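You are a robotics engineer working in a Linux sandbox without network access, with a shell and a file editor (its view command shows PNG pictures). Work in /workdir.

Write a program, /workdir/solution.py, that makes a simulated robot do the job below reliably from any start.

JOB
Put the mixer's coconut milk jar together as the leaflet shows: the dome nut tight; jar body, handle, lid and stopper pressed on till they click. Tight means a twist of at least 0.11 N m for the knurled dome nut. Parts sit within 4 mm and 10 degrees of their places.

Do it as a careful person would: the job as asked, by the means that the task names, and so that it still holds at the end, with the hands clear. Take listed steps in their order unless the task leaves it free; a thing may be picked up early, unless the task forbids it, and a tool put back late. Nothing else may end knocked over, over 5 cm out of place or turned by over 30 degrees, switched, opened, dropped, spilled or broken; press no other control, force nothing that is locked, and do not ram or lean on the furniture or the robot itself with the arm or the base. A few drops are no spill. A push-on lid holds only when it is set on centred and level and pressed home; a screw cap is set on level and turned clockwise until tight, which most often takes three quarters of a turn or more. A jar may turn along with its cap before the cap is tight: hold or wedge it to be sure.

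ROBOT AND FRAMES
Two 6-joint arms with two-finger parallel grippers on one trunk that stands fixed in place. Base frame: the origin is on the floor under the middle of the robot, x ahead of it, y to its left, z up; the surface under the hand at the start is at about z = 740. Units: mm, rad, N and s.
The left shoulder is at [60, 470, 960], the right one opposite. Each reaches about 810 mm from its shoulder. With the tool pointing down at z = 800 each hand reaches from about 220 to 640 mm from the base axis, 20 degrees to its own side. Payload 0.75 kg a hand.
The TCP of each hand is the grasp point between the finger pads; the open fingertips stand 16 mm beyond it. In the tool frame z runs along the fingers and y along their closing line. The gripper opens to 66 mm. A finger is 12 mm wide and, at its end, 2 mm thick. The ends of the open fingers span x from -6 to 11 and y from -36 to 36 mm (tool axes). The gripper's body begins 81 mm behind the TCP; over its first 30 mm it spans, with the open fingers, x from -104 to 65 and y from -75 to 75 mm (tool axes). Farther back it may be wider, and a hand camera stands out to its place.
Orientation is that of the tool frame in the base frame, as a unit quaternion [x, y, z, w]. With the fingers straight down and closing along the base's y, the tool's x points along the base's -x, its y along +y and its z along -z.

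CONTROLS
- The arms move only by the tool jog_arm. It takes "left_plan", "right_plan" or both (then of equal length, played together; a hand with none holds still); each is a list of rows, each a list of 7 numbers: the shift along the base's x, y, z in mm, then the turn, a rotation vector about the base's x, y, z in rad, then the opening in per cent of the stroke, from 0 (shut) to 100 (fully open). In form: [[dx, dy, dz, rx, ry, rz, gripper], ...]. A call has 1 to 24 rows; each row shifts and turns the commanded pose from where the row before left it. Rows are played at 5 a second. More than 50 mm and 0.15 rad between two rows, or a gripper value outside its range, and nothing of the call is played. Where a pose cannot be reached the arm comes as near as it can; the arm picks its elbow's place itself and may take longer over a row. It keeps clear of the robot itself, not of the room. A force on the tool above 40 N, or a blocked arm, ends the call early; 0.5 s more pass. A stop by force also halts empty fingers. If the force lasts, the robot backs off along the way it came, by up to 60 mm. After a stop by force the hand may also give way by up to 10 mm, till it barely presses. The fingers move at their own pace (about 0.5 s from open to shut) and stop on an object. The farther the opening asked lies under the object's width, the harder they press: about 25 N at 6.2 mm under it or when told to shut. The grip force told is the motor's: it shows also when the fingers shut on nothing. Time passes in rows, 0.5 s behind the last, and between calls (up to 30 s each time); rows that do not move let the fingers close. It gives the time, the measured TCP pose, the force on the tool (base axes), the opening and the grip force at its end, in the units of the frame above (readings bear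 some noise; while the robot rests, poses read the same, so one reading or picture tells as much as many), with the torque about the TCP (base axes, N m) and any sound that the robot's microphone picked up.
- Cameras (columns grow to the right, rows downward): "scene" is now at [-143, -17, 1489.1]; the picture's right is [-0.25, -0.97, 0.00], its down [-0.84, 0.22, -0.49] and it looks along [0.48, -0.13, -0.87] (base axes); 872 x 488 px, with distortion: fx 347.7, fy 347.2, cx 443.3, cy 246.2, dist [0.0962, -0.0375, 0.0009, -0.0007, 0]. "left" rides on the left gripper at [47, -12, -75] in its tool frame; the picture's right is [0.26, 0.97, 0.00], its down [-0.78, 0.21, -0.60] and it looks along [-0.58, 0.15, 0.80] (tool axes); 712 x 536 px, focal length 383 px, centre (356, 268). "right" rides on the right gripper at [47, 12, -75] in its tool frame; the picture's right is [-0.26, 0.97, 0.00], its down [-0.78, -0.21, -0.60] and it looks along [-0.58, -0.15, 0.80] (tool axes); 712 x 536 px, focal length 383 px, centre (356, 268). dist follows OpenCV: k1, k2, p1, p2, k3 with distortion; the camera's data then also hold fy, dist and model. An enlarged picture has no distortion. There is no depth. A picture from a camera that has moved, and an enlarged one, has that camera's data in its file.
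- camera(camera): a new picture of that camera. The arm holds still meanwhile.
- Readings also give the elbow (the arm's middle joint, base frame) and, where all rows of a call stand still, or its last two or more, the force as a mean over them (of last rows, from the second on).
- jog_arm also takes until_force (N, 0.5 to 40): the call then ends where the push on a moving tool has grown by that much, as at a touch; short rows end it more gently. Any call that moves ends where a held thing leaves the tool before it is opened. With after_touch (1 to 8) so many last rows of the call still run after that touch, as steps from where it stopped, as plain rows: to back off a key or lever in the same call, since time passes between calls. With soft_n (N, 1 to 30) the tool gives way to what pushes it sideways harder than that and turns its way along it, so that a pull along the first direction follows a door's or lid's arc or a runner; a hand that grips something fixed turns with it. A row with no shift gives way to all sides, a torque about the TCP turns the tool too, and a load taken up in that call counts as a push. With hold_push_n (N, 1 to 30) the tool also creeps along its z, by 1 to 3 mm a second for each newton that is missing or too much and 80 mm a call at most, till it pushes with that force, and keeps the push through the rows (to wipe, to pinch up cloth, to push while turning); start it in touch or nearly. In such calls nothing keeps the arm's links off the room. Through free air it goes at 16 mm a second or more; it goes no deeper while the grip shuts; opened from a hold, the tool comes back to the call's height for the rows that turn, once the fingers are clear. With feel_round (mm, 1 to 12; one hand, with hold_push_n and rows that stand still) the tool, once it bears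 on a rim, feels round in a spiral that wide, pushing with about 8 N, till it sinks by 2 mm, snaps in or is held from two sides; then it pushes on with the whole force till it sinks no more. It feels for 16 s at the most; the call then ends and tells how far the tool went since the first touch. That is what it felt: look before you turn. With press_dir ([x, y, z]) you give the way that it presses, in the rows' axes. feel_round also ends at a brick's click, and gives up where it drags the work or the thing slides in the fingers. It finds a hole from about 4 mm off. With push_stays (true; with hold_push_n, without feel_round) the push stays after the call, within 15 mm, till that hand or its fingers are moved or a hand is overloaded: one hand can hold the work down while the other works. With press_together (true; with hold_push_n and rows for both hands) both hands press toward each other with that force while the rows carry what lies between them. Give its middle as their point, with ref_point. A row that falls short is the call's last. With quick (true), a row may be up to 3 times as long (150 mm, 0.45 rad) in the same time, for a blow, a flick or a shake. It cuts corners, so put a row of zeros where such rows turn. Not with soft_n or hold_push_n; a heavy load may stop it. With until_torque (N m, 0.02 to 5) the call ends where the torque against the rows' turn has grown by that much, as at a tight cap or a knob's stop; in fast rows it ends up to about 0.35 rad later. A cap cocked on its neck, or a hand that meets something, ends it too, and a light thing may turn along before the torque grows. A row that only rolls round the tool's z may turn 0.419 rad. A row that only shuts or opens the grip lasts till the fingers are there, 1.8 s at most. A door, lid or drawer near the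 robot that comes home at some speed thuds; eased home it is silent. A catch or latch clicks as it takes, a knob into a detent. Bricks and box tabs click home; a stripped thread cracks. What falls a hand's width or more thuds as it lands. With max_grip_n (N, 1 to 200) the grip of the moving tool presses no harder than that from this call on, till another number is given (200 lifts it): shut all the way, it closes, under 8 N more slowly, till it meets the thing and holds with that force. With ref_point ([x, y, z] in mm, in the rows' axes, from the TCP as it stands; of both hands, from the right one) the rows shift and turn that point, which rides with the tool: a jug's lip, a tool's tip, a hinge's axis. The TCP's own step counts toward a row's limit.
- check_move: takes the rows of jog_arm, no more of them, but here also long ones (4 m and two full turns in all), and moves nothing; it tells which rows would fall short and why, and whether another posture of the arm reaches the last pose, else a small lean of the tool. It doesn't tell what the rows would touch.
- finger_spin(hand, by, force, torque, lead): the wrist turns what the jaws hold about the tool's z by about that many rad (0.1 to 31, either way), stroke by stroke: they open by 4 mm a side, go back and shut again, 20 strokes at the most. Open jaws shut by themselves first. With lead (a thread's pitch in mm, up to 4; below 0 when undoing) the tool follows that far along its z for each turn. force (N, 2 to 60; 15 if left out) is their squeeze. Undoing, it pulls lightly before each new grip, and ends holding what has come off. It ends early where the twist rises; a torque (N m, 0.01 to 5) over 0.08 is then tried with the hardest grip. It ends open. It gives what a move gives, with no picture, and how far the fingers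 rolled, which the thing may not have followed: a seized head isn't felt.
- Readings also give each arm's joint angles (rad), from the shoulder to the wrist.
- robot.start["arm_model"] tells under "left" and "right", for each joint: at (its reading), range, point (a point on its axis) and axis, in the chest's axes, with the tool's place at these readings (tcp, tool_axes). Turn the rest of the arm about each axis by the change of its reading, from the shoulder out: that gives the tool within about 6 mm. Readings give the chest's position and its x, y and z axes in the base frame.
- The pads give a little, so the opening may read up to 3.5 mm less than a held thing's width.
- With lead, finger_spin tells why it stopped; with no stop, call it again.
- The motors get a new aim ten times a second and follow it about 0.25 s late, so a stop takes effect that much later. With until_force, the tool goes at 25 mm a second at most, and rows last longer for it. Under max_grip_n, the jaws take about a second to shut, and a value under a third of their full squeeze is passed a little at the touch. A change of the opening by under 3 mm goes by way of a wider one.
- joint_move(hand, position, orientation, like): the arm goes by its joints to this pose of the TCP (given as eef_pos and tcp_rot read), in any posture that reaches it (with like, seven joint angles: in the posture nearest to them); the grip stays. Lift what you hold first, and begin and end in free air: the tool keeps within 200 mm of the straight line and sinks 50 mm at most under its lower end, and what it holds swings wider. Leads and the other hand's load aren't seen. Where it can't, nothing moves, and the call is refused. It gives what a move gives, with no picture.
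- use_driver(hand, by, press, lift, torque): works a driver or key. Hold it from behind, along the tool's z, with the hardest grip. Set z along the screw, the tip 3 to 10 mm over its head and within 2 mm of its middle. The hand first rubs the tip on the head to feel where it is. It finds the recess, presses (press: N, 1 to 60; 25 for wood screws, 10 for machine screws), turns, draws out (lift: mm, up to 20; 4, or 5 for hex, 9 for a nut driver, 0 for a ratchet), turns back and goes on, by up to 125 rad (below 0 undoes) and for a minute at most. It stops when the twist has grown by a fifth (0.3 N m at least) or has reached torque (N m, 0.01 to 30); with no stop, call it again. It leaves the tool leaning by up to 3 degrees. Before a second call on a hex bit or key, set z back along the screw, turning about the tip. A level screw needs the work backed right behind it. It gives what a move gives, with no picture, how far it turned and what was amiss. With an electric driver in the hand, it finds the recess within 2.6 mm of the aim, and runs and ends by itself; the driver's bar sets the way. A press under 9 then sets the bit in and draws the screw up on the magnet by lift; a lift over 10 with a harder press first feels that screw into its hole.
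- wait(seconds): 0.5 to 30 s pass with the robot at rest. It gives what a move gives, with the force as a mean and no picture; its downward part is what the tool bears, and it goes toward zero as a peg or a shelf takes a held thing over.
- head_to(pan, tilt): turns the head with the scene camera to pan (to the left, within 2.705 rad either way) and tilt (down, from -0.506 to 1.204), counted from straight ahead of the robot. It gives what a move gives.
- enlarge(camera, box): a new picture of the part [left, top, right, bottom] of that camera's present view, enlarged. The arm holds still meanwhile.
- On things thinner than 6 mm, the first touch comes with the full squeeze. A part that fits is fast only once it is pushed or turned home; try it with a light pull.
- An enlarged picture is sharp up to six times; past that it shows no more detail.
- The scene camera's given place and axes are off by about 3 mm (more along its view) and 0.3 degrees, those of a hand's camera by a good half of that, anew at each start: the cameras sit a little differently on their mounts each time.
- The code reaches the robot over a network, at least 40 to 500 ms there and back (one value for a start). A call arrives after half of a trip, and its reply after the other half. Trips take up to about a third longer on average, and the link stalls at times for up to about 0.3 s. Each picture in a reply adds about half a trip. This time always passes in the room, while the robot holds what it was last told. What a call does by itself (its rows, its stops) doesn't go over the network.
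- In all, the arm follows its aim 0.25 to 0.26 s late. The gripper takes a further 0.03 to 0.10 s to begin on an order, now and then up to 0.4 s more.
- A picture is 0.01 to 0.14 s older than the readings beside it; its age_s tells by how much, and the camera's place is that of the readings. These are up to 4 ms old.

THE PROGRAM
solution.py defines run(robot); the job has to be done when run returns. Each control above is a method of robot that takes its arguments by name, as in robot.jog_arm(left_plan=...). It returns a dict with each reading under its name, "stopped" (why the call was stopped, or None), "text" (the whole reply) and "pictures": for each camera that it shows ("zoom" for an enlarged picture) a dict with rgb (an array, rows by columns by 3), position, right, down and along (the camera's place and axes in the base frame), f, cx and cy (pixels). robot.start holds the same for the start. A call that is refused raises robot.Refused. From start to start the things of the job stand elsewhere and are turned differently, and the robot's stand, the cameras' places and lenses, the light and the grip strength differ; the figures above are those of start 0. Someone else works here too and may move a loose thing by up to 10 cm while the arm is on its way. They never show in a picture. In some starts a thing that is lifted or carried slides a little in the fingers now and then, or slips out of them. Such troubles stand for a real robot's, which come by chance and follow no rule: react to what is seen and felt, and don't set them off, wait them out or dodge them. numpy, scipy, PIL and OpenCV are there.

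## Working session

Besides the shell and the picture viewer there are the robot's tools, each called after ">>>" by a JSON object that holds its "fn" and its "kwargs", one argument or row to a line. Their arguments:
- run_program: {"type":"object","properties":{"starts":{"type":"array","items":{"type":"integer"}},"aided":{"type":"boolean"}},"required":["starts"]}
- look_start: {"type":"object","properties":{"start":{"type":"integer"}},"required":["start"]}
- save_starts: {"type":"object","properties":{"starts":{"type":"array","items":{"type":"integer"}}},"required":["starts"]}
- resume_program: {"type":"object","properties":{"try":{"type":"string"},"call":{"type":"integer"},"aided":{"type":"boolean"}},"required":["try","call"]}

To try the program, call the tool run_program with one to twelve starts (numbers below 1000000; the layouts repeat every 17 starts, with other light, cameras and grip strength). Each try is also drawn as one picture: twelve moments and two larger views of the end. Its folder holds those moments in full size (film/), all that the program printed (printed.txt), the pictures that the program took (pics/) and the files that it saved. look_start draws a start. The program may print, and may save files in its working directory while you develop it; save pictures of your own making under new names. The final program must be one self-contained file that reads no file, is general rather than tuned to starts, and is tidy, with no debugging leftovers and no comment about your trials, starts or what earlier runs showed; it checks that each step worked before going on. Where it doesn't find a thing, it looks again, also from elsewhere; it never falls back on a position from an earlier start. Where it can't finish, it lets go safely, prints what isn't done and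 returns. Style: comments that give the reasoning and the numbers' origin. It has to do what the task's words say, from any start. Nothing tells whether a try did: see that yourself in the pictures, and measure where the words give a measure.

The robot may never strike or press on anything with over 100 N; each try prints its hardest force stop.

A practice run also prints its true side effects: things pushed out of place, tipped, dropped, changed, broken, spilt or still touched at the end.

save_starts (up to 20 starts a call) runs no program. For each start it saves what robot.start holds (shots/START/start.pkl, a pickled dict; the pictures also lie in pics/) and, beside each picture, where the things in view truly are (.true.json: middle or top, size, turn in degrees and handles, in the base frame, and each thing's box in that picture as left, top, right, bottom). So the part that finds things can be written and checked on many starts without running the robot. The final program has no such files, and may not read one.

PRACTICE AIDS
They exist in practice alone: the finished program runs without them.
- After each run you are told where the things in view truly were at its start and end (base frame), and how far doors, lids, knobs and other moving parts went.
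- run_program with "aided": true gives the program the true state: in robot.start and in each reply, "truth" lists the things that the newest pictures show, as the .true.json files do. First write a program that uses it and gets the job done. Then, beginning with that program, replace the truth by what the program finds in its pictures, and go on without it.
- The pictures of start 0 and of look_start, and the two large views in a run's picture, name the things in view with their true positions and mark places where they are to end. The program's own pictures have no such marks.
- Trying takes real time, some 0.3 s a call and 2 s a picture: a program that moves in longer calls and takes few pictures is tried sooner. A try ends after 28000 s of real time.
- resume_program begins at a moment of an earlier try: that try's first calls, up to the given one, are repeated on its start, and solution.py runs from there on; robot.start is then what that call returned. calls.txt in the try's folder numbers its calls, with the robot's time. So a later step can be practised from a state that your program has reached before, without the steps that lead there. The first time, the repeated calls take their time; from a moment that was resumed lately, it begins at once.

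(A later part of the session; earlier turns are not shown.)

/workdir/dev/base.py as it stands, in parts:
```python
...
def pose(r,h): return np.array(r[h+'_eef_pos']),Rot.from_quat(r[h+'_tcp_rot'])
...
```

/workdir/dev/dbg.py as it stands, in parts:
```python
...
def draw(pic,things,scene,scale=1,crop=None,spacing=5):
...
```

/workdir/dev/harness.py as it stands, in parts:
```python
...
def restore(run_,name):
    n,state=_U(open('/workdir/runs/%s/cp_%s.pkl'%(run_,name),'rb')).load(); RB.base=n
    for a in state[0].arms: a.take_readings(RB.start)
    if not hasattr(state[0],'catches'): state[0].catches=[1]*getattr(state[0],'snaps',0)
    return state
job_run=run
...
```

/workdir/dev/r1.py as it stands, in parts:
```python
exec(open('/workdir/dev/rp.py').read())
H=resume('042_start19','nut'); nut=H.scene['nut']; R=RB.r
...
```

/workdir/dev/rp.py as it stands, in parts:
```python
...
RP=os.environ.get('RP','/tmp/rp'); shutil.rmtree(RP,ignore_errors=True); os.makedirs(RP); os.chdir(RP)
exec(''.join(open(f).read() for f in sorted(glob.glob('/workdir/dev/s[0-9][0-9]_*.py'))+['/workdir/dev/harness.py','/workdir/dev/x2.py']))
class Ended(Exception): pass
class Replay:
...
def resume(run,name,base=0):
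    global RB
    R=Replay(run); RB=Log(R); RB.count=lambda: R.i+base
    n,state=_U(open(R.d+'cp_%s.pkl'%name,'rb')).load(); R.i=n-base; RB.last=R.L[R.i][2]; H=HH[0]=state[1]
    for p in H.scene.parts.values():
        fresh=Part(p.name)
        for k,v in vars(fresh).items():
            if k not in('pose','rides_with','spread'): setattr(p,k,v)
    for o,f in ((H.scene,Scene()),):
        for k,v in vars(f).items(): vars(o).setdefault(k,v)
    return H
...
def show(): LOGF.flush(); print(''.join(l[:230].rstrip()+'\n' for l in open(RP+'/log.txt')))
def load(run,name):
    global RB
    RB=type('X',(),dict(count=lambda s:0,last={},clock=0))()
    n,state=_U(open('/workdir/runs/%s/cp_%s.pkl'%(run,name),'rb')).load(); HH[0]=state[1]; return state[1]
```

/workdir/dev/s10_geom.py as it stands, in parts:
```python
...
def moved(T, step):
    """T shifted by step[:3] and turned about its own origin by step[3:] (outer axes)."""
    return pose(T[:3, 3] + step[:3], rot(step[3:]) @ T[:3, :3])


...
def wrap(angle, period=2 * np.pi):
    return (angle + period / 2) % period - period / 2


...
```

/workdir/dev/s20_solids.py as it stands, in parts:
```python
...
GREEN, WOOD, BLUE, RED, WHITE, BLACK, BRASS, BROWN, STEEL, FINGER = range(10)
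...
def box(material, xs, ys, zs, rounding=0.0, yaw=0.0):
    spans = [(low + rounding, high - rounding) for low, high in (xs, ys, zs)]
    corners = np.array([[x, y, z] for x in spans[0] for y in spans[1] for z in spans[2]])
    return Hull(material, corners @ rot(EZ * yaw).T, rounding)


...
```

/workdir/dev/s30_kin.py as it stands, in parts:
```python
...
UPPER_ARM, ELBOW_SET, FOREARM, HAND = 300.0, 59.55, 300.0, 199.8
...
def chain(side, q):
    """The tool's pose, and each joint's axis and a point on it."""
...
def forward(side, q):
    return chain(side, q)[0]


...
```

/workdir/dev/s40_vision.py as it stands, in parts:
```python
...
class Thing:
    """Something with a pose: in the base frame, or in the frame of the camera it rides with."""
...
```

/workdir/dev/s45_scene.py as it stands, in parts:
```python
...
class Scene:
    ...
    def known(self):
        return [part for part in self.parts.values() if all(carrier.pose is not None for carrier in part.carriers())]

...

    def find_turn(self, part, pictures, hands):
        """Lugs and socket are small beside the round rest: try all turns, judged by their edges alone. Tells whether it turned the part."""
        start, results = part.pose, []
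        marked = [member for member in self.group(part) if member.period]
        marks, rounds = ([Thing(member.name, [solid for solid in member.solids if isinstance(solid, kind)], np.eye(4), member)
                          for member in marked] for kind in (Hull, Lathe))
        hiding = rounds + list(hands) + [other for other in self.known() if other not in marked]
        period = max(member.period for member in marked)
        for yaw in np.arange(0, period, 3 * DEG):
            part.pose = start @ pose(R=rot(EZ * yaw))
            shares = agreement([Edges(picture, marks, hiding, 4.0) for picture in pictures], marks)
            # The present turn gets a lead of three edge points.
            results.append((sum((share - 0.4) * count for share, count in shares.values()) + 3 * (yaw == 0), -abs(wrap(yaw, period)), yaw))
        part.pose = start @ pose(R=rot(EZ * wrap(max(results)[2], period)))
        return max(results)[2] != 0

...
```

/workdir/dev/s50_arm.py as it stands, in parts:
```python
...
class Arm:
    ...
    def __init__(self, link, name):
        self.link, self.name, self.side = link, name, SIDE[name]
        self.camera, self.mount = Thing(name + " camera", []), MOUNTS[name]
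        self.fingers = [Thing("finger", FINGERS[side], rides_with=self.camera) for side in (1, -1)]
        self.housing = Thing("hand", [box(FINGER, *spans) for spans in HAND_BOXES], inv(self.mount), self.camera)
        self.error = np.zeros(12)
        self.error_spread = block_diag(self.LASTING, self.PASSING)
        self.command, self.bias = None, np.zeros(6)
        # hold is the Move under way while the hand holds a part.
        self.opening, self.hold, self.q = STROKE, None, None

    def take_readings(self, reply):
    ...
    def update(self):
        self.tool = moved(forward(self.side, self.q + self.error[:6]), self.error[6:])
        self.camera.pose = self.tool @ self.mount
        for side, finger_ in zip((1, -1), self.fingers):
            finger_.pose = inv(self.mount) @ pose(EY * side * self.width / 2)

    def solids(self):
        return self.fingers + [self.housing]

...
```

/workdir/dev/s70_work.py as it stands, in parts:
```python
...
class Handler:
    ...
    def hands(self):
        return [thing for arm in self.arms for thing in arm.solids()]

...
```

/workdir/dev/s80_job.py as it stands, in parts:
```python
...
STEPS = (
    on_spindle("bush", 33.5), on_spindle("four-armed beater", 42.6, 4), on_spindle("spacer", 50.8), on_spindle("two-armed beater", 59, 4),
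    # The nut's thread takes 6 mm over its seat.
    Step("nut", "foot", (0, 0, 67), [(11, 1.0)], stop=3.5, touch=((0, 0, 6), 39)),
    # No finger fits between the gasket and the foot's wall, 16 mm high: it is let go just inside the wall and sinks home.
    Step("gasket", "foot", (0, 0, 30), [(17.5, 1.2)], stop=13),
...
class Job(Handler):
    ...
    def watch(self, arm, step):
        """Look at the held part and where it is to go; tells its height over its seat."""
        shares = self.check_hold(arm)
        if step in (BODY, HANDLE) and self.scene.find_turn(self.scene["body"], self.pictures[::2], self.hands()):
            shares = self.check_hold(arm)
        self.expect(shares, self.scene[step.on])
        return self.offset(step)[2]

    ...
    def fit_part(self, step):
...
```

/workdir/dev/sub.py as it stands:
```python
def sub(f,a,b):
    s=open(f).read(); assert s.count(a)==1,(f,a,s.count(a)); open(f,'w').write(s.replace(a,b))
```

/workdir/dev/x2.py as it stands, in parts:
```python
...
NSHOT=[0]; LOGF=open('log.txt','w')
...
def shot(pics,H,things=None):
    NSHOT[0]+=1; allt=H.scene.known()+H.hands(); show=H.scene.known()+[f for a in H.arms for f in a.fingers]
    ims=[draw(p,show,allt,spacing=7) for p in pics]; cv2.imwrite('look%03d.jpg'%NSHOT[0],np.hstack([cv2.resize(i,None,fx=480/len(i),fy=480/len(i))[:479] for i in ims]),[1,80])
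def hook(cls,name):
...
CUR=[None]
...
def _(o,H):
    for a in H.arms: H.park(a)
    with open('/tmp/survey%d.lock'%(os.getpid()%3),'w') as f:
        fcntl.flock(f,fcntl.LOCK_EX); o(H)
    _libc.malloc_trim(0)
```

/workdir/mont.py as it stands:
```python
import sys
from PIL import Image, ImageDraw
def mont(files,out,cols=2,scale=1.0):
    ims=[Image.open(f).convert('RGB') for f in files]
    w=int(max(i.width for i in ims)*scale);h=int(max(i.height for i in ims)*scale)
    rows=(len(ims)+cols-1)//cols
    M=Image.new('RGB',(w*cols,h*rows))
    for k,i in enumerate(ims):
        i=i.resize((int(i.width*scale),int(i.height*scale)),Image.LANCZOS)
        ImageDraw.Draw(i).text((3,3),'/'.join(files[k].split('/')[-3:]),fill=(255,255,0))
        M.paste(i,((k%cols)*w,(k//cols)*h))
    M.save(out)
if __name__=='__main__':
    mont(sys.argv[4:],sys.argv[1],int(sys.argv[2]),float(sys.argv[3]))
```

View /tmp/rp1/look001.jpg

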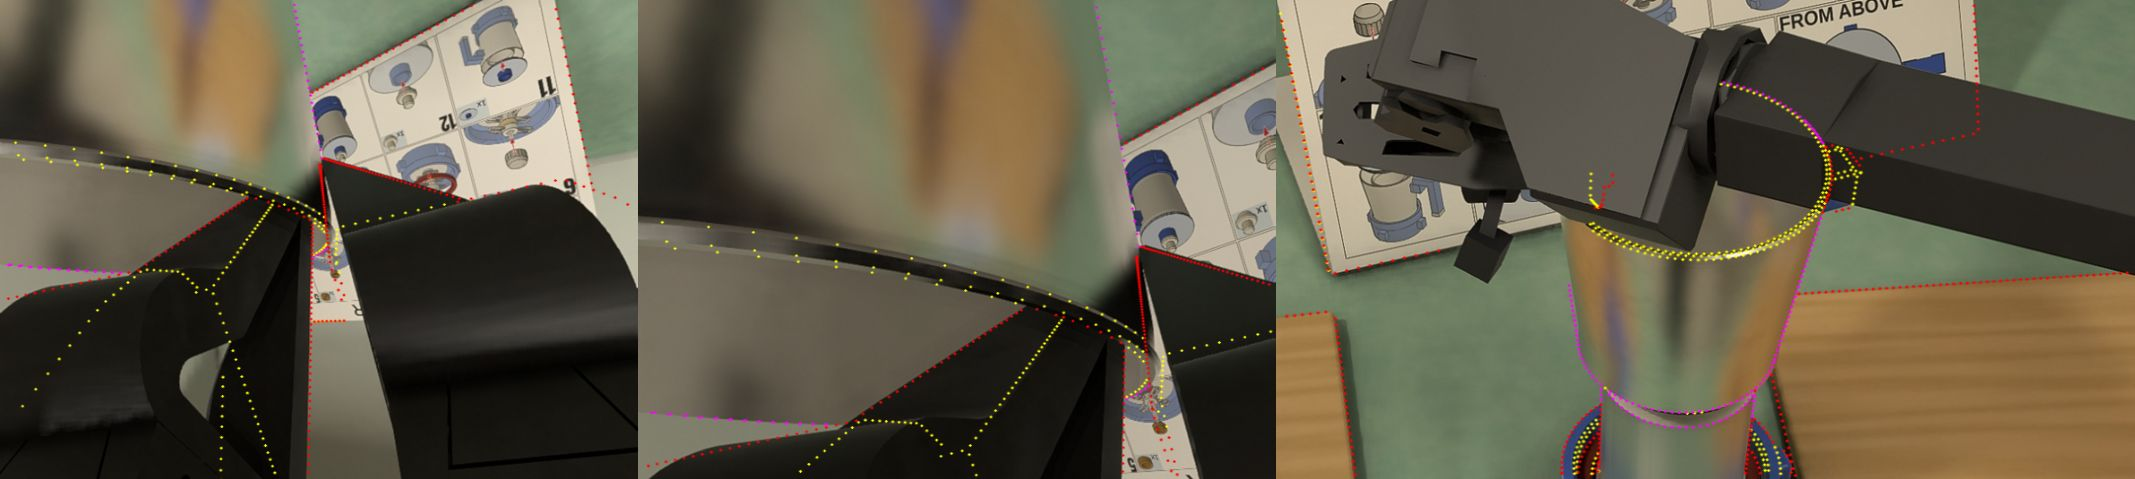

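```bash
cd /workdir/dev; cat s30_kin.py; sed -n '/^class Edges/,/^def best_shift/p' s40_vision.py; sed -n '/^class Thing/,/^class [A-S]/p' s*0_*.py | head -40; grep -n "^def box" -A14 s20_solids.py;  grep -n "^def wire" -A8 s20_solids.py
```

```text
# ---------------------------------------------------------------------------
# Arm kinematics. Link lengths are those that reproduce the TCP readings from
# the joint readings; the left arm mirrors the right one in joints 1, 4 and 6.
# ---------------------------------------------------------------------------
SIDE = {"right": 1, "left": -1}
UPPER_ARM, ELBOW_SET, FOREARM, HAND = 300.0, 59.55, 300.0, 199.8
JOINT_LOW = np.array([-3.054, -1.815, 0.035, -3.054, -1.832, -3.054])
JOINT_HIGH = np.array([3.054, 1.221, 3.106, 3.054, 2.199, 3.054])


def shoulder(side):
    return np.array([60.0, -470.0 * side, 960.0])


def chain(side, q):
    """The tool's pose, and each joint's axis and a point on it."""
    R, p, axes, points = np.eye(3), shoulder(side), [], []
    links = ((0, 0, 0), (ELBOW_SET, 0, UPPER_ARM), (0, 0, FOREARM), (0, 0, 0), (0, 0, 0), (0, 0, HAND))
    for angle, axis, link in zip(q, (side * EZ, EY, EY, side * EZ, EY, side * EZ), links):
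        axes.append(R @ axis)
        points.append(p)
        R = R @ rot(axis * angle)
        p = p + R @ link
    return pose(p, R), np.array(axes), np.array(points)


def forward(side, q):
    return chain(side, q)[0]


def jacobian(side, q, point=None):
    """Shift (of the TCP, or of a point that rides with it) and turn for each joint's turn."""
    T, axes, points = chain(side, q)
    return np.vstack([np.cross(axes, (T[:3, 3] if point is None else point) - points).T, axes.T])


def inverse(side, T):
    """Joint angles for one tool pose or many, elbow up and wrist bent down; nan beyond the arm's length."""
    x, y, z = np.moveaxis(T[..., :3, 3] - HAND * T[..., :3, 2] - shoulder(side), -1, 0)
    upper, set_angle = np.hypot(UPPER_ARM, ELBOW_SET), np.arctan2(ELBOW_SET, UPPER_ARM)
    with np.errstate(invalid="ignore"):
        bend = np.arccos((x * x + y * y + z * z - upper ** 2 - FOREARM ** 2) / (2 * upper * FOREARM))
    lean = np.arctan2(np.hypot(x, y), z) - np.arctan2(FOREARM * np.sin(bend), upper + FOREARM * np.cos(bend))
    waist = np.arctan2(y, x)
    R = turns(EY, -lean - bend) @ turns(EZ, -waist) @ T[..., :3, :3]
    return np.stack([side * waist, lean - set_angle, bend + set_angle, side * np.arctan2(R[..., 1, 2], R[..., 0, 2]),
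                     np.arccos(np.clip(R[..., 2, 2], -1, 1)), side * np.arctan2(R[..., 2, 1], -R[..., 2, 0])], axis=-1)


def within_reach(side, T):
    """Where the wrist would be too far out, lean the tool about its TCP towards the shoulder, by up to 6 degrees."""
    wrist = T[:3, 3] - HAND * T[:3, 2] - shoulder(side)
    axis = np.cross(T[:3, 2], unit(wrist))
    angle = np.clip((norm(wrist) - 601) / (HAND * norm(axis) + 1), 0, 6 * DEG)
    return pose(T[:3, 3], rot(unit(axis) * angle) @ T[:3, :3])


def awkwardness(q):
    """How ill a posture suits fine work; inf if it leaves no room to correct a few degrees in any joint."""
    with np.errstate(invalid="ignore"):
        possible = np.all((q > [-2.4, -1.2, 0.6, -1.9, 0.35, -2.85]) & (q < [2.4, 1.12, 2.7, 1.9, 2.08, 2.85]), axis=-1)
    stretch, straight_wrist = np.maximum(1.05 - q[..., 2], 0) / 0.2, np.maximum(0.8 - q[..., 4], 0) / 0.4
    return np.where(possible, stretch ** 2 + straight_wrist ** 2 + 0.02 * q[..., 5] ** 2, np.inf)


def raised(side, q, rise):
    """The posture with the hand so much higher, and drawn in towards the shoulder where the arm is too short."""
    T = shifted(forward(side, q), EZ * rise)
    wrist = T[:3, 3] - HAND * T[:3, 2] - shoulder(side)
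    reach = np.sqrt(max(590.0 ** 2 - wrist[2] ** 2, 200.0 ** 2))
    high = inverse(side, shifted(T, -unit(wrist * [1, 1, 0]) * max(norm(wrist[:2]) - reach, 0)))
    return q if rise <= 0 else np.clip(high, JOINT_LOW + 0.05, JOINT_HIGH - 0.05)


def facing(side, q, target):
    """The posture with the wrist where it is and the fingers pointing at a target, which the camera then sees."""
    T = forward(side, q)
    wrist = T[:3, 3] - HAND * T[:3, 2]
    R = turn_between(T[:3, 2] - 0.03 * T[:3, 0], target - wrist) @ T[:3, :3]
    aimed = inverse(side, pose(wrist + HAND * R[:, 2], R))
    aimed[5] = q[5] + wrap(aimed[5] - q[5])
    return np.clip(aimed, JOINT_LOW + 0.05, JOINT_HIGH - 0.05)
class Edges:
    """The edge points of some things that one picture should show, given all that may hide them."""

    def __init__(self, picture, things, scene, spacing=7.0):
        self.picture, self.things = picture, things
        to_camera = inv(picture.camera.pose)
        solids = [(thing, solid, T) for thing in dict.fromkeys(list(things) + list(scene))
                  for T in [to_camera @ thing.world()] for solid in thing.solids if self._in_view(solid, T)]
        parts = [(np.zeros((0, 3)),) * 4 + (np.zeros(0, int),) * 2]
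        for index, (thing, solid, T) in enumerate(solids):
            if thing in things:
                step = spacing * max(norm(apply(T, solid.centre)), 60) / picture.f
                points, tangents, outward = solid.edges(inv(T)[:3, 3], step)
                outward = np.full_like(points, np.nan) if outward is None else outward @ T[:3, :3].T
                parts.append((points, apply(T, points), tangents @ T[:3, :3].T, outward,
                              np.full(len(points), index), np.full(len(points), things.index(thing))))
        local, X, tangent, outward, index, owner = (np.concatenate(column) for column in zip(*parts))
        pixels = picture.project(X)
        keep = (X[:, 2] > 20) & np.all((pixels > 4) & (pixels < picture.size - 5), axis=1)
        local, X, tangent, outward, index, owner = (a[keep] for a in (local, X, tangent, outward, index, owner))
        across = unit(np.cross(tangent, X))
        visible, materials = self._sides(solids, X, across, outward, index)
        self.local, self.owner, self.materials = local[visible], owner[visible], materials[visible]
        self.round = np.array([isinstance(solid, Lathe) and not solid.at.any() for _, solid, _ in solids], bool)[index[visible]]
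        self.normal = unit(picture.project(X + 0.01 * across) - picture.project(X))[visible]
        # Steel mirrors its surroundings, and a crease has one material on both
        # sides: there any step will do. Elsewhere it must be the right step.
        self.crease = self.materials[:, 0] == self.materials[:, 1]
        vivid = np.isin(self.materials, (BLUE, RED, FINGER)).any(axis=1)
        self.any_step = self.crease | ((self.materials == STEEL).any(axis=1) & ~vivid)
        self.expected = unit(COLOURS[self.materials[:, 1]] - COLOURS[self.materials[:, 0]])
        self.weight = np.where(self.crease, 0.25, np.where(self.any_step, 0.6, 1.0))

    def _in_view(self, solid, T):
        c = apply(T, solid.centre)
        low, high = -self.picture.centre / self.picture.f, (self.picture.size - self.picture.centre) / self.picture.f
        return (np.all(c[:2] - low * c[2] > -solid.radius * np.hypot(1, low))
                and np.all(high * c[2] - c[:2] > -solid.radius * np.hypot(1, high)))

    @staticmethod
    def _sides(solids, X, across, outward, index):
        """Cast a ray just either side of each point: is it in sight, and between which materials?"""
        count, distance = len(X), np.tile(np.linalg.norm(X, axis=1), 2)
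        offset = np.vstack([-across, across])
        rays = unit(np.vstack([X, X]) + 0.35 * offset)
        own, convex = np.tile(index, 2), np.tile(~np.isnan(outward[:, 0]), 2)
        inside = convex & (np.sum(offset * np.nan_to_num(np.vstack([outward, outward])), axis=1) <= 0)
        nearest, met = np.where(inside, distance, np.inf), np.where(inside, own, -1)
        for k, (_, solid, T) in enumerate(solids):
            c = apply(T, solid.centre)
            near = np.flatnonzero((c @ c - (rays @ c) ** 2 < solid.radius ** 2) & ~(convex & (own == k)))
            if len(near):
                t = solid.hit(inv(T)[:3, 3], rays[near] @ T[:3, :3])
                closer = t < nearest[near]
                nearest[near[closer]], met[near[closer]] = t[closer], k
        ahead = (distance - nearest).reshape(2, count)
        mine = (met == own).reshape(2, count)
        visible = (np.all((ahead < 1.5) | (mine & (ahead < 12)), axis=0) & np.any(ahead < 1.5, axis=0)
                   & np.any(mine & (ahead > -12), axis=0))
        material = np.array([solid.material for _, solid, _ in solids] + [GREEN])
        return visible, material[met].reshape(2, count).T

    def in_camera(self):
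        X = np.zeros_like(self.local)
        to_camera = inv(self.picture.camera.pose)
        for k, thing in enumerate(self.things):
            X[self.owner == k] = apply(to_camera @ thing.world(), self.local[self.owner == k])
        return X

    def strength(self, pixels, blur):
        """How well the colour step at pixels (one row for each edge point) fits that edge."""
        gap = 1.2 * blur * self.normal[:, None]
        step = self.picture.sample(pixels + gap, blur) - self.picture.sample(pixels - gap, blur)
        size = np.linalg.norm(step, axis=2)
        agreeing = np.maximum(np.einsum("nmk,nk->nm", step, self.expected), 0)
        return np.where(self.any_step[:, None], 0.7 * size, agreeing)

    def search(self, reach, blur):
        """For each point the best step within reach pixels along its normal: its pixel and a weight."""
        pixels = self.picture.project(self.in_camera())
        stride = max(0.5, blur / 2)
        offsets = np.arange(-np.ceil(reach / stride) - 1, np.ceil(reach / stride) + 2) * stride
        strength = self.strength(pixels[:, None] + offsets[None, :, None] * self.normal[:, None], blur)
        middle = strength[:, 1:-1]
        peak = (middle >= strength[:, :-2]) & (middle > strength[:, 2:])
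        merit = peak * np.sqrt(middle) * np.exp(-0.5 * (offsets[1:-1] / (0.8 * reach)) ** 2)
        rows, best = np.arange(len(pixels)), merit.argmax(axis=1) + 1
        a, b, c = (strength[rows, best + k] for k in (-1, 0, 1))
        offset = offsets[best] + stride * np.clip(0.5 * (a - c) / np.minimum(a - 2 * b + c, -1e-9), -1, 1)
        # Steps under 0.03 are grain; from 0.12 on they are plain edges.
        found = np.clip((b - 0.03) / 0.09, 0, 1) * (merit.max(axis=1) > 0)
        return pixels + offset[:, None] * self.normal, found


def fit(pictures, things, scene, priors, reaches=(12, 7, 4, 2.5)):
    """Adjust the poses named in priors till the things' edges match the pictures.

    priors maps a Thing (a camera, too) to (its expected pose, the covariance of
    a step from there). reaches are the search widths in pixels, round by round.
    Returns the share of each thing's edge points that found their edge and
    their number, and the covariance left in each adjusted pose.
    """
    free = list(priors)
    slot = {thing: slice(6 * k, 6 * k + 6) for k, thing in enumerate(free)}
    stiffness = {thing: np.linalg.inv(priors[thing][1]) for thing in free}
    H = np.eye(6 * len(free))
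    for number, reach in enumerate(reaches):
        if number == 0 or reaches[number - 1] > 5:
            edge_sets = [e for e in (Edges(p, things, scene) for p in pictures) if len(e.local)]
        matches = [e.search(reach, float(np.clip(np.round(reach / 5), 1, 4))) for e in edge_sets]
        for scale in (reach / 2, reach / 3, reach / 4):
            H, g = np.zeros_like(H), np.zeros(len(H))
            for thing in free:
                H[slot[thing], slot[thing]] = stiffness[thing]
                g[slot[thing]] = stiffness[thing] @ step_between(thing.pose, priors[thing][0])
            for edges, (target, found) in zip(edge_sets, matches):
                J, miss = _edge_equations(edges, target, slot, len(H))
                # Neighbouring points err alike, so each counts as if 3 px uncertain.
                weight = edges.weight * found / (1 + (miss / scale) ** 2) ** 2 / max(3.0, reach / 2) ** 2
                H += J.T @ (J * weight[:, None])
                g += J.T @ (weight * miss)
            step = np.linalg.solve(H, g)
            for thing in free:
                thing.pose = moved(thing.pose, step[slot[thing]])
    covariance = np.linalg.inv(H)
    return agreement(edge_sets, things), {thing: covariance[slot[thing], slot[thing]] for thing in free}


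def _edge_equations(edges, target, slot, size):
    """Each point's miss along its normal, and how the free poses' steps would move it."""
    picture, camera = edges.picture, edges.picture.camera
    X = edges.in_camera()
    miss = np.sum((target - picture.project(X)) * edges.normal, axis=1)
    slope = picture.f / X[:, 2:] * np.c_[edges.normal, -np.sum(edges.normal * X[:, :2], axis=1) / X[:, 2]]
    slope, X = slope @ camera.pose[:3, :3].T, apply(camera.pose, X)
    J = np.zeros((len(X), size))

    def add(rows, thing, sign):
        if thing in slot:
            axes = np.eye(3) if thing.rides_with is None else thing.rides_with.world()[:3, :3]
            turning = np.cross(X[rows] - thing.world()[:3, 3], slope[rows])
            J[rows, slot[thing]] += sign * np.c_[slope[rows] @ axes, turning @ axes]

    for k, thing in enumerate(edges.things):
        rows, T = edges.owner == k, thing.world()
        # A round solid's edges tell nothing about its turn.
        around = unit(np.cross(T[:3, 2], X[rows] - T[:3, 3])) * edges.round[rows, None]
        slope[rows] -= around * np.sum(around * slope[rows], axis=1, keepdims=True)
        for carrier in thing.carriers():
            add(rows, carrier, 1)
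        add(rows, camera, -1)
    return J, miss


def agreement(edge_sets, things):
    """For each thing: the weighted share of its edge points that lie on a fitting edge, and their count."""
    good, total = np.zeros(len(things)), np.zeros(len(things))
    for edges in (e for e in edge_sets if len(e.local)):
        target, found = edges.search(3.0, 1.0)
        X = edges.in_camera()
        miss = np.linalg.norm(target - edges.picture.project(X), axis=1)
        good += np.bincount(edges.owner, edges.weight * found * (miss < 2.5), len(things))
        total += np.bincount(edges.owner, edges.weight, len(things))
    return {thing: (good[k] / max(total[k], 1e-9), total[k]) for k, thing in enumerate(things)}


def overall(shares):
    """One share for several things; very few edge points prove little."""
    good, count = np.sum([(share * count, count) for share, count in shares.values()], axis=0)
    return good / (count + 3)


def best_shift(picture, things, scene, reach):
class Thing:
    """Something with a pose: in the base frame, or in the frame of the camera it rides with."""

    def __init__(self, name, solids, at=None, rides_with=None):
        self.name, self.solids, self.pose, self.rides_with = name, solids, at, rides_with

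    def world(self):
        if self.pose is None:
            raise Setback("the %s is out of sight" % self.name)
        return self.pose if self.rides_with is None else self.rides_with.world() @ self.pose

    def carriers(self):
        """The thing itself, what it rides with, and so on."""
        return [self] + ([] if self.rides_with is None else self.rides_with.carriers())

    def ride_with(self, carrier):
        self.pose = self.world() if carrier is None else inv(carrier.world()) @ self.world()
        self.rides_with = carrier


class Picture:
149:def box(material, xs, ys, zs, rounding=0.0, yaw=0.0):
150-    spans = [(low + rounding, high - rounding) for low, high in (xs, ys, zs)]
151-    corners = np.array([[x, y, z] for x in spans[0] for y in spans[1] for z in spans[2]])
152-    return Hull(material, corners @ rot(EZ * yaw).T, rounding)
153-
154-
155-def wire(material, a, b, radius):
156-    """A level rod from a to b."""
157-    side = np.cross(unit(np.subtract(b, a)), EZ)
158-    return Hull(material, [end + 0.01 * (i * side + j * EZ) for end in (a, b) for i in (-1, 1) for j in (-1, 1)], radius)
159-
160-
161-def ring(material, inner, outer, low, high, at=(0, 0)):
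162-    return Lathe(material, [(inner, low), (outer, low), (outer, high), (inner, high)], at)
163-
155:def wire(material, a, b, radius):
156-    """A level rod from a to b."""
157-    side = np.cross(unit(np.subtract(b, a)), EZ)
158-    return Hull(material, [end + 0.01 * (i * side + j * EZ) for end in (a, b) for i in (-1, 1) for j in (-1, 1)], radius)
159-
160-
161-def ring(material, inner, outer, low, high, at=(0, 0)):
162-    return Lathe(material, [(inner, low), (outer, low), (outer, high), (inner, high)], at)
163-
```

```bash
cd /workdir/dev
cat > /tmp/e.py <<'E'
from sub import sub
sub('s50_arm.py','''        self.error = np.zeros(12)
''','''        self.forearm = Thing("forearm", [box(FINGER, (-27, 27), (-27, 27), (-FOREARM, 20))])
        self.error = np.zeros(12)
''')
sub('s50_arm.py','''        self.tool = moved(forward(self.side, self.q + self.error[:6]), self.error[6:])
        self.camera.pose = self.tool @ self.mount
''','''        T, axes, points = chain(self.side, self.q + self.error[:6])
        self.tool, along = moved(T, self.error[6:]), self.side * axes[3]
        self.camera.pose = self.tool @ self.mount
        self.forearm.pose = pose(points[3], np.c_[np.cross(axes[2], along), axes[2], along])
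''')
sub('s50_arm.py','return self.fingers + [self.housing]','return self.fingers + [self.housing, self.forearm]')
sub('s45_scene.py','''    def find_turn(self, part, pictures, hands):
        """Lugs and socket are small beside the round rest: try all turns, judged by their edges alone. Tells whether it turned the part."""
''','''    def find_turn(self, part, pictures, hands, proof=-np.inf):
        """Lugs and socket are small beside the round rest: try all turns, judged by their edges alone.

        Tells whether it turned the part, which it does only for a merit of more than proof edge points.
        """
''')
sub('s45_scene.py','''            # The present turn gets a lead of three edge points.
            results.append((sum((share - 0.4) * count for share, count in shares.values()) + 3 * (yaw == 0), -abs(wrap(yaw, period)), yaw))
''','''            merit = sum((share - 0.4) * count for share, count in shares.values())
            # The present turn gets a lead of three edge points.
            results.append((merit if yaw else max(merit + 3, proof), -abs(wrap(yaw, period)), yaw))
''')
sub('s80_job.py','self.scene.find_turn(self.scene["body"], self.pictures[::2], self.hands()):','self.scene.find_turn(self.scene["body"], self.pictures[::2], self.hands(), 15):')
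sub('rp.py','''    for o,f in ((H.scene,Scene()),):''','''    for a in H.arms:
        if not hasattr(a,'forearm'): a.forearm=Arm(H.link,a.name).forearm; a.update()
    for o,f in ((H.scene,Scene()),):''')
sub('harness.py','''    for a in state[0].arms: a.take_readings(RB.start)''','''    for a in state[0].arms:
        if not hasattr(a,'forearm'): a.forearm=Arm(state[0],a.name).forearm
        a.take_readings(RB.start)''')
E
PYTHONPATH=. python3 /tmp/e.py
cat > /tmp/t2.py <<'E'
import sys
exec(open('/workdir/dev/rp.py').read())
def shot(pics,H,things=None):
    NSHOT[0]+=1; allt=H.scene.known()+H.hands(); show=allt
    ims=[draw(p,show,allt,spacing=7) for p in pics]; cv2.imwrite('look%03d.jpg'%NSHOT[0],np.hstack([cv2.resize(i,None,fx=480/len(i),fy=480/len(i))[:479] for i in ims]),[1,80])
run_,cp,k=sys.argv[1],sys.argv[2],int(sys.argv[3])
H=resume(run_,cp); st=STEPS[k]; CUR[0]=st; arm=[a for a in H.arms if a.hold][0]
try:
    for i in range(int(sys.argv[4])): H.watch(arm,st)
except Exception as e: print(repr(e))
show()
E
cd /tmp; export OMP_NUM_THREADS=1; (RP=/tmp/rp1 python3 t2.py 049_start49 in_body 7 2 > o1.txt 2>&1 &  RP=/tmp/rp2 python3 t2.py 049_start48 in_hand 8 4 > o2.txt 2>&1; wait); cat o1.txt o2.txt; grep -n "cp in_hand" /workdir/runs/049_start48/log.txt
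```

```text
  L1 #515 r 0.9mm 0.3d | foot 0.93/39 0.6mm 0.5d | body 0.45/170 0.8mm 0.4d off [ -2.4   2.  100.1] rot [0.3 0.7 0.6]  TRUE r foot [473, -160, 779] y12.0 t0 | r body [474, -168, 931] y-75.0 t1
  L2 #518 r 0.8mm 0.2d | foot 0.93/34 1.0mm 0.1d | body 0.43/168 0.1mm 0.1d off [-4.1  2.4 99.5] rot [0.2 0.9 0.6]  TRUE r foot [473, -160, 779] y12.0 t0 | r body [474, -168, 929] y-75.0 t1

  L1 #283 r 1.3mm 0.6d | body 0.57/234 0.1mm 1.5d | handle 0.91/301 1.2mm 0.8d off [ 4.9 -0.2 81.1] rot [ 0.4 -0.1  2.3]  TRUE r body [400, -120, 831] y166.0 t0 | handle [457, -43, 913] y65.0 t1
  L2 #286 r 0.3mm 0.1d | body 0.64/237 0.2mm 1.6d | handle 0.91/302 0.2mm 0.1d off [ 4.7  0.4 80.4] rot [ 0.5 -0.2  2.5]  TRUE r body [400, -120, 831] y166.0 t0 | handle [457, -42, 914] y65.0 t1
  L3 #290 r 104.7mm 75.2d | body 0.77/280 0.2mm 0.8d | handle 0.87/181 0.4mm 0.3d
  L4 #297 r 1.9mm 0.8d | body 0.78/278 0.1mm 0.1d | handle 0.90/170 0.1mm 0.0d

75:[cp in_hand call 179]
116:[cp in_hand call 280]
```

```bash
cd /tmp; cat > /tmp/t3.py <<'E'
import sys
exec(open('/workdir/dev/rp.py').read())
run_,cp,k=sys.argv[1],sys.argv[2],int(sys.argv[3])
H=resume(run_,cp); st=STEPS[k]
try: H.fit_part(st)
except Exception as e: print(repr(e))
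show()
E
export OMP_NUM_THREADS=1; RP=/tmp/rp2 python3 t3.py 049_start48 hand 8 2>&1 | tail -14; rm -f /tmp/m.png; python3 /workdir/mont.py /tmp/m.png 1 0.7 /tmp/rp1/look001.jpg /tmp/rp2/look007.jpg /tmp/rp2/look009.jpg
```

```text
  L4 #170 r 0.6mm 0.1d | handle 0.97/69 1.4mm 0.5d
  L5 #173 r 0.1mm 0.0d | handle 0.89/73 0.5mm 0.7d
  L6 #178 r 1.0mm 0.2d | body 0.55/20 0.1mm 0.4d | handle 0.85/260 2.1mm 1.5d
 TOOK w18.8 q [ 0.45  0.5   2.02  0.76  1.02 -2.45] inhand [-1.8 -0.4 -2.1  0.4 -1.1 -0.8] [ 277. -184.  781.] y133 t60  TRUE handle [279, -187, 781] y131.0 t59
 INSERT q [ 1.09  0.37  1.54 -0.42  1.2  -1.66]
  SIGHT 10.2mm 0.7d
  L7 #182 r 1.1mm 0.2d | body 0.81/175 0.5mm 0.4d | handle 0.85/168 1.8mm 0.9d off [ 1.7  3.2 50.9] rot [-0.4 -0.8 -2.3]  TRUE r body [400, -120, 831] y166.0 t0 | handle [326, -97, 885] y163.0 t1
  SIGHT 15.9mm 1.3d
  L8 #185 r 0.5mm 0.1d | body 0.79/178 0.5mm 0.2d | handle 0.85/169 0.6mm 0.5d off [ 1.2  2.6 50.5] rot [-0.8 -1.1 -2.5]  TRUE r body [400, -120, 831] y166.0 t0 | handle [325, -98, 884] y163.0 t1
  SIGHT 10.3mm 0.8d
  L9 #189 r 0.5mm 0.3d | body 0.87/165 0.3mm 0.1d | handle 0.84/174 1.1mm 0.9d off [ 5.7 -2.  26.7] rot [-0.3  0.7  0.3]  TRUE r body [400, -120, 831] y166.0 t0 | handle [329, -103, 862] y166.0 t1
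  SIGHT 12.6mm 1.3d
  L10 #192 r 0.4mm 0.1d | body 0.85/168 0.4mm 0.1d | handle 0.75/171 1.0mm 1.4d off [ 5.6 -2.9 26.3] rot [ 0.5  0.2 -0.8]  TRUE r body [400, -120, 831] y166.0 t0 | handle [329, -104, 861] y166.0 t1
```

View /tmp/m.png

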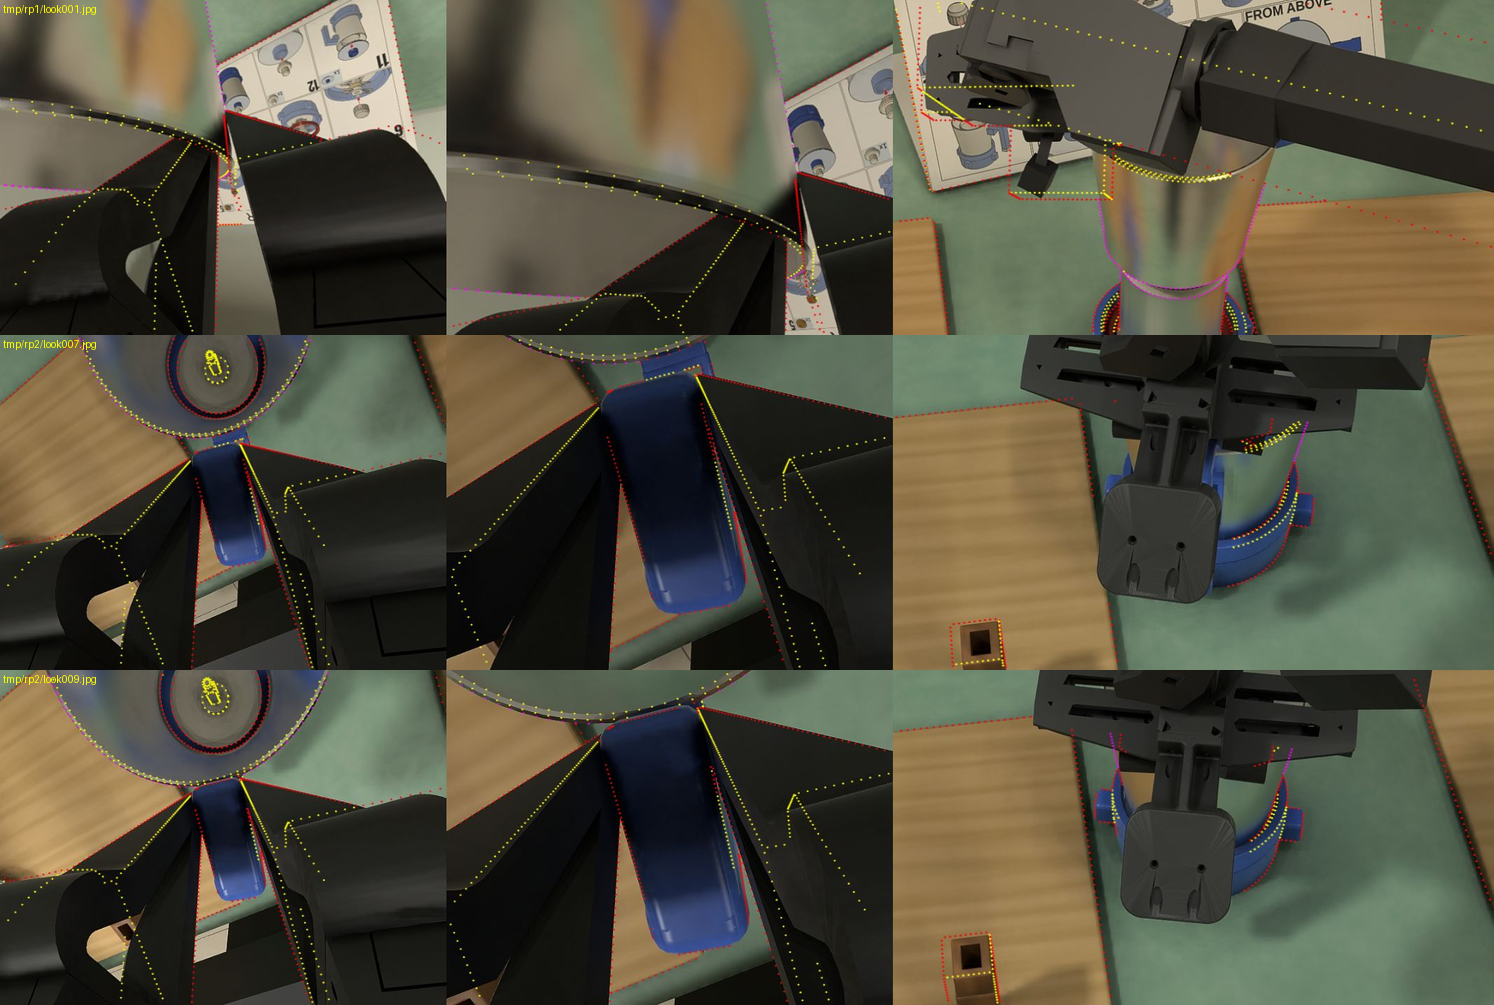

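```bash
cd /workdir; sed -i 's/box(FINGER, (-27, 27), (-27, 27), (-FOREARM, 20))/box(FINGER, (-22, 22), (-22, 22), (-FOREARM, 20))/' dev/s50_arm.py; ls shots | wc -l; python3 - <<'E'
import json,glob,os
seen={}
for d in sorted(glob.glob('shots/*'),key=lambda d:int(os.path.basename(d))):
    s=int(os.path.basename(d))
    for f in glob.glob(d+'/**/*scene*.true.json',recursive=True):
        t=json.load(open(f)); t=t['things'] if isinstance(t,dict) else t
        r={x['name']:x for x in t}
        seen.setdefault(s%17,[]).append((s,[(k[-6:],x['tilt']) for k,x in r.items() if any(n in k for n in('sleeve','body','gasket','lid','foot')) and 'board' not in k and 'leaflet' not in k]))
for k in sorted(seen): print(k,seen[k][:2])
E
grep -h "INSPECT.*sleeve" runs/04[6-9]*/log.txt | cut -c1-200 | sed 's/  */ /g'
```

```text
17
0 [(0, [('r foot', 0), ('gasket', 0), ('sleeve', 0), ('r body', 0), ('ar lid', 0)])]
1 [(1, [('r foot', 0), ('gasket', 0), ('sleeve', 0), ('r body', 8), ('ar lid', 0)])]
2 [(2, [('r foot', 0), ('gasket', 0), ('sleeve', 12), ('r body', 0), ('ar lid', 0)])]
3 [(3, [('r foot', 0), ('gasket', 13), ('sleeve', 0), ('r body', 0), ('ar lid', 0)])]
4 [(4, [('r foot', 0), ('gasket', 9), ('sleeve', 0), ('r body', 0), ('ar lid', 0)])]
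5 [(5, [('r foot', 0), ('gasket', 0), ('sleeve', 0), ('r body', 0), ('ar lid', 9)])]
6 [(6, [('r foot', 0), ('gasket', 0), ('sleeve', 13), ('r body', 0), ('ar lid', 0)])]
7 [(7, [('r foot', 0), ('gasket', 0), ('sleeve', 11), ('r body', 0), ('ar lid', 0)])]
8 [(8, [('r foot', 0), ('gasket', 0), ('sleeve', 14), ('r body', 0), ('ar lid', 0)])]
9 [(9, [('r foot', 0), ('gasket', 10), ('sleeve', 0), ('r body', 0), ('ar lid', 9)])]
10 [(10, [('r foot', 0), ('gasket', 13), ('sleeve', 12), ('r body', 0), ('ar lid', 11)])]
11 [(11, [('r foot', 0), ('gasket', 0), ('sleeve', 14), ('r body', 0), ('ar lid', 10)])]
12 [(12, [('r foot', 0), ('gasket', 9), ('sleeve', 15), ('r body', 0), ('ar lid', 7)])]
13 [(13, [('r foot', 0), ('gasket', 0), ('sleeve', 13), ('r body', 0), ('ar lid', 13)])]
14 [(14, [('r foot', 0), ('gasket', 13), ('sleeve', 0), ('r body', 0), ('ar lid', 13)])]
15 [(15, [('r foot', 0), ('gasket', 10), ('sleeve', 10), ('r body', 0), ('ar lid', 0)])]
16 [(16, [('r foot', 0), ('gasket', 8), ('sleeve', 0), ('r body', 0), ('ar lid', 8)])]
 INSPECT L118 #491 5s sleeve [541. 294. 801.] y-20 t0 -> [540. 294. 801.] y-21 t0 ['0.64 t1', '0.65 t1', '0.58 t179', '0.16 t86'] TRUE sleeve [534, 298, 801] y103.0 t0
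 INSPECT L172 #690 4s sleeve [325. 108. 801.] y28 t0 -> [325. 107. 801.] y33 t0 ['0.76 t0', '0.12 t1', '0.10 t2', '0.09 t87'] TRUE sleeve [323, 110, 801] y-59.0 t0
 INSPECT L153 #639 3s sleeve [502. 352. 795.] y-19 t12 -> [501. 352. 795.] y-18 t12 ['0.56 t12', '0.42 t173', '0.26 t7', '0.13 t88'] TRUE sleeve [501, 348, 795] y135.0 t12
 INSPECT L145 #633 8s sleeve [627. 236. 800.] y-13 t1 -> [626. 237. 800.] y-14 t1 ['0.47 t1', '0.47 t1', '0.47 t179', '0.39 t175'] TRUE sleeve [627, 240, 801] y-24.0 t0
 INSPECT L152 #663 3s sleeve [349. -60. 789.] y-30 t0 -> [349. -60. 789.] y-30 t0 ['0.58 t0', '0.59 t0', '0.17 t92', '0.16 t2'] TRUE sleeve [350, -57, 789] y-79.0 t0
 INSPECT L90 #377 3s sleeve [596. 216. 800.] y-3 t4 -> [606. 233. 794.] y-8 t2 ['0.37 t2', '0.30 t177', '0.24 t1', '0.16 t80'] TRUE sleeve [611, 223, 789] y160.0 t0
 INSPECT L95 #396 4s sleeve [657. 138. 789.] y-2 t0 -> [657. 137. 789.] y-2 t0 ['0.46 t0', '0.46 t0', '0.44 t180', '0.18 t4'] TRUE sleeve [659, 141, 789] y160.0 t0
 INSPECT L89 #382 4s sleeve [605. 257. 797.] y-6 t15 -> [605. 256. 795.] y-6 t16 ['0.51 t16', '0.20 t177', '0.14 t4', '0.09 t94'] TRUE sleeve [608, 250, 797] y176.0 t15
 INSPECT L95 #406 5s sleeve [606. 254. 794.] y162 t15 -> [606. 255. 793.] y163 t16 ['0.51 t16', '0.15 t5', '0.14 t9', '0.15 t178'] TRUE sleeve [608, 250, 797] y176.0 t15
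 INSPECT L72 #305 10s sleeve [508. 299. 792.] y-180 t170 -> [507. 301. 795.] y-179 t167 ['0.67 t167', '0.43 t172', '0.24 t7', '0.17 t85'] TRUE sleeve [507, 303, 796] y-161.0 t13
 INSPECT L75 #317 13s sleeve [508. 301. 795.] y180 t167 -> [508. 301. 795.] y180 t167 ['0.68 t167', '0.46 t12', '0.41 t172', '0.14 t96'] TRUE sleeve [507, 303, 796] y-161.0 t13
 INSPECT L78 #329 34s sleeve [508. 301. 795.] y180 t167 -> [508. 301. 795.] y180 t167 ['0.70 t167', '0.49 t12', '0.44 t172', '0.17 t92'] TRUE sleeve [507, 303, 796] y-161.0 t13
 INSPECT L81 #341 35s sleeve [508. 301. 795.] y-180 t167 -> [508. 301. 795.] y180 t167 ['0.68 t167', '0.47 t12', '0.42 t172', '0.17 t97'] TRUE sleeve [507, 303, 796] y-161.0 t13
 INSPECT L84 #353 9s sleeve [508. 301. 795.] y-179 t167 -> [508. 301. 795.] y-179 t167 ['0.69 t167', '0.48 t12', '0.43 t172', '0.17 t87'] TRUE sleeve [507, 303, 796] y-161.0 t13
 INSPECT L87 #365 28s sleeve [508. 301. 795.] y-179 t167 -> [508. 301. 795.] y-179 t167 ['0.69 t167', '0.46 t12', '0.42 t172', '0.16 t99'] TRUE sleeve [507, 303, 796] y-161.0 t13
 INSPECT L89 #379 32s sleeve [643. 304. 804.] y0 t3 -> [641. 306. 795.] y-0 t10 ['0.62 t10', '0.45 t171', '0.29 t9', '0.14 t95'] TRUE sleeve [635, 301, 795] y-180.0 t10
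 INSPECT L96 #409 21s sleeve [ 363. -147. 789.] y150 t0 -> [ 363. -147. 789.] y150 t0 ['0.66 t0', '0.16 t82', '0.12 t88', '0.12 t99'] TRUE sleeve [356, -149, 789] y84.0 t0
 INSPECT L12 #49 27s sleeve [491. 213. 801.] y-0 t0 -> [490. 214. 801.] y-0 t0 ['0.70 t0', '0.70 t0', '0.65 t180', '0.16 t91'] TRUE sleeve [490, 217, 801] y-160.0 t0
 INSPECT L20 #85 11s sleeve [538. 301. 777.] y-90 t90 -> [538. 300. 777.] y-89 t90 ['0.62 t90', '0.62 t90', '0.59 t90', '0.59 t90'] TRUE sleeve [538, 304, 777] y-180.0 t90
 INSPECT L27 #112 16s sleeve [400. 70. 801.] y30 t0 -> [400. 70. 801.] y30 t0 ['0.74 t1', '0.74 t1', '0.17 t93', '0.17 t92'] TRUE sleeve [401, 74, 801] y-25.0 t0
 INSPECT L88 #377 10s sleeve [536. 171. 797.] y-1 t10 -> [534. 171. 797.] y-1 t13 ['0.67 t13', '0.34 t171', '0.16 t98', '0.14 t94'] TRUE sleeve [529, 167, 796] y-14.0 t13
 INSPECT L95 #404 20s sleeve [301. 60. 801.] y120 t0 -> [302. 60. 801.] y120 t0 ['0.78 t0', '0.78 t0', '0.21 t86', '0.21 t86'] TRUE sleeve [295, 58, 801] y-110.0 t0
 INSPECT L126 #520 35s sleeve [526. 287. 796.] y-1 t10 -> [526. 287. 795.] y-1 t11 ['0.65 t11', '0.16 t91', '0.15 t97', '0.14 t85'] TRUE sleeve [529, 289, 795] y100.0 t11
 INSPECT L133 #551 32s sleeve [328. -73. 789.] y60 t0 -> [328. -73. 789.] y60 t0 ['0.71 t0', '0.19 t81', '0.19 t88', '0.18 t92'] TRUE sleeve [330, -70, 789] y-80.0 t0
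 INSPECT L95 #395 22s sleeve [599. 279. 801.] y-1 t13 -> [598. 279. 800.] y-1 t13 ['0.70 t13', '0.34 t10', '0.18 t92', '0.16 t90'] TRUE sleeve [590, 282, 796] y-92.0 t14
 INSPECT L103 #443 30s sleeve [528. 272. 803.] y-1 t2 -> [527. 272. 802.] y-1 t2 ['0.67 t2', '0.67 t2', '0.62 t178', '0.14 t92'] TRUE sleeve [522, 272, 801] y-27.0 t0
 INSPECT L96 #403 34s sleeve [600. 200. 795.] y180 t169 -> [600. 200. 795.] y180 t168 ['0.49 t168', '0.48 t11', '0.49 t168', '0.17 t8'] TRUE sleeve [601, 201, 795] y44.0 t12
 INSPECT L103 #435 18s sleeve [456. 326. 777.] y-91 t90 -> [455. 328. 777.] y-90 t90 ['0.59 t90', '0.59 t90', '0.25 t84', '0.16 t92'] TRUE sleeve [459, 325, 777] y0.0 t90
 INSPECT L110 #471 57s sleeve [443. -34. 801.] y149 t0 -> [443. -34. 801.] y149 t0 ['0.75 t0', '0.75 t1', '0.72 t179', '0.19 t93'] TRUE sleeve [444, -32, 801] y-44.0 t180
 INSPECT L101 #428 27s sleeve [482. 330. 802.] y-0 t3 -> NONE ['0.21 t87', '0.21 t87', '0.17 t89', '0.17 t84'] TRUE sleeve [490, 403, 789] y-63.0 t0
 INSPECT L104 #440 26s sleeve [487. 399. 789.] y0 t0 -> [487. 399. 789.] y0 t0 ['0.62 t0', '0.18 t73', '0.16 t89', '0.15 t90'] TRUE sleeve [490, 403, 789] y-63.0 t0
```

```bash
cd /workdir; cat > /tmp/t4.py <<'E'
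exec(open('/workdir/dev/rp.py').read())
ims=[]
for run,calls in (('049_start61',(402,434,470)),('049_start50',(48,84,111))):
    R=Replay(run)
    for c in calls:
        im=cv2.imread(R.pic[c]); ims.append(cv2.resize(im,(640,482)))
cv2.imwrite('/tmp/m.png',np.vstack([np.hstack(ims[:3]),np.hstack(ims[3:])]))
E
rm -f /tmp/m.png; python3 /tmp/t4.py
```

```text
(no output)
```

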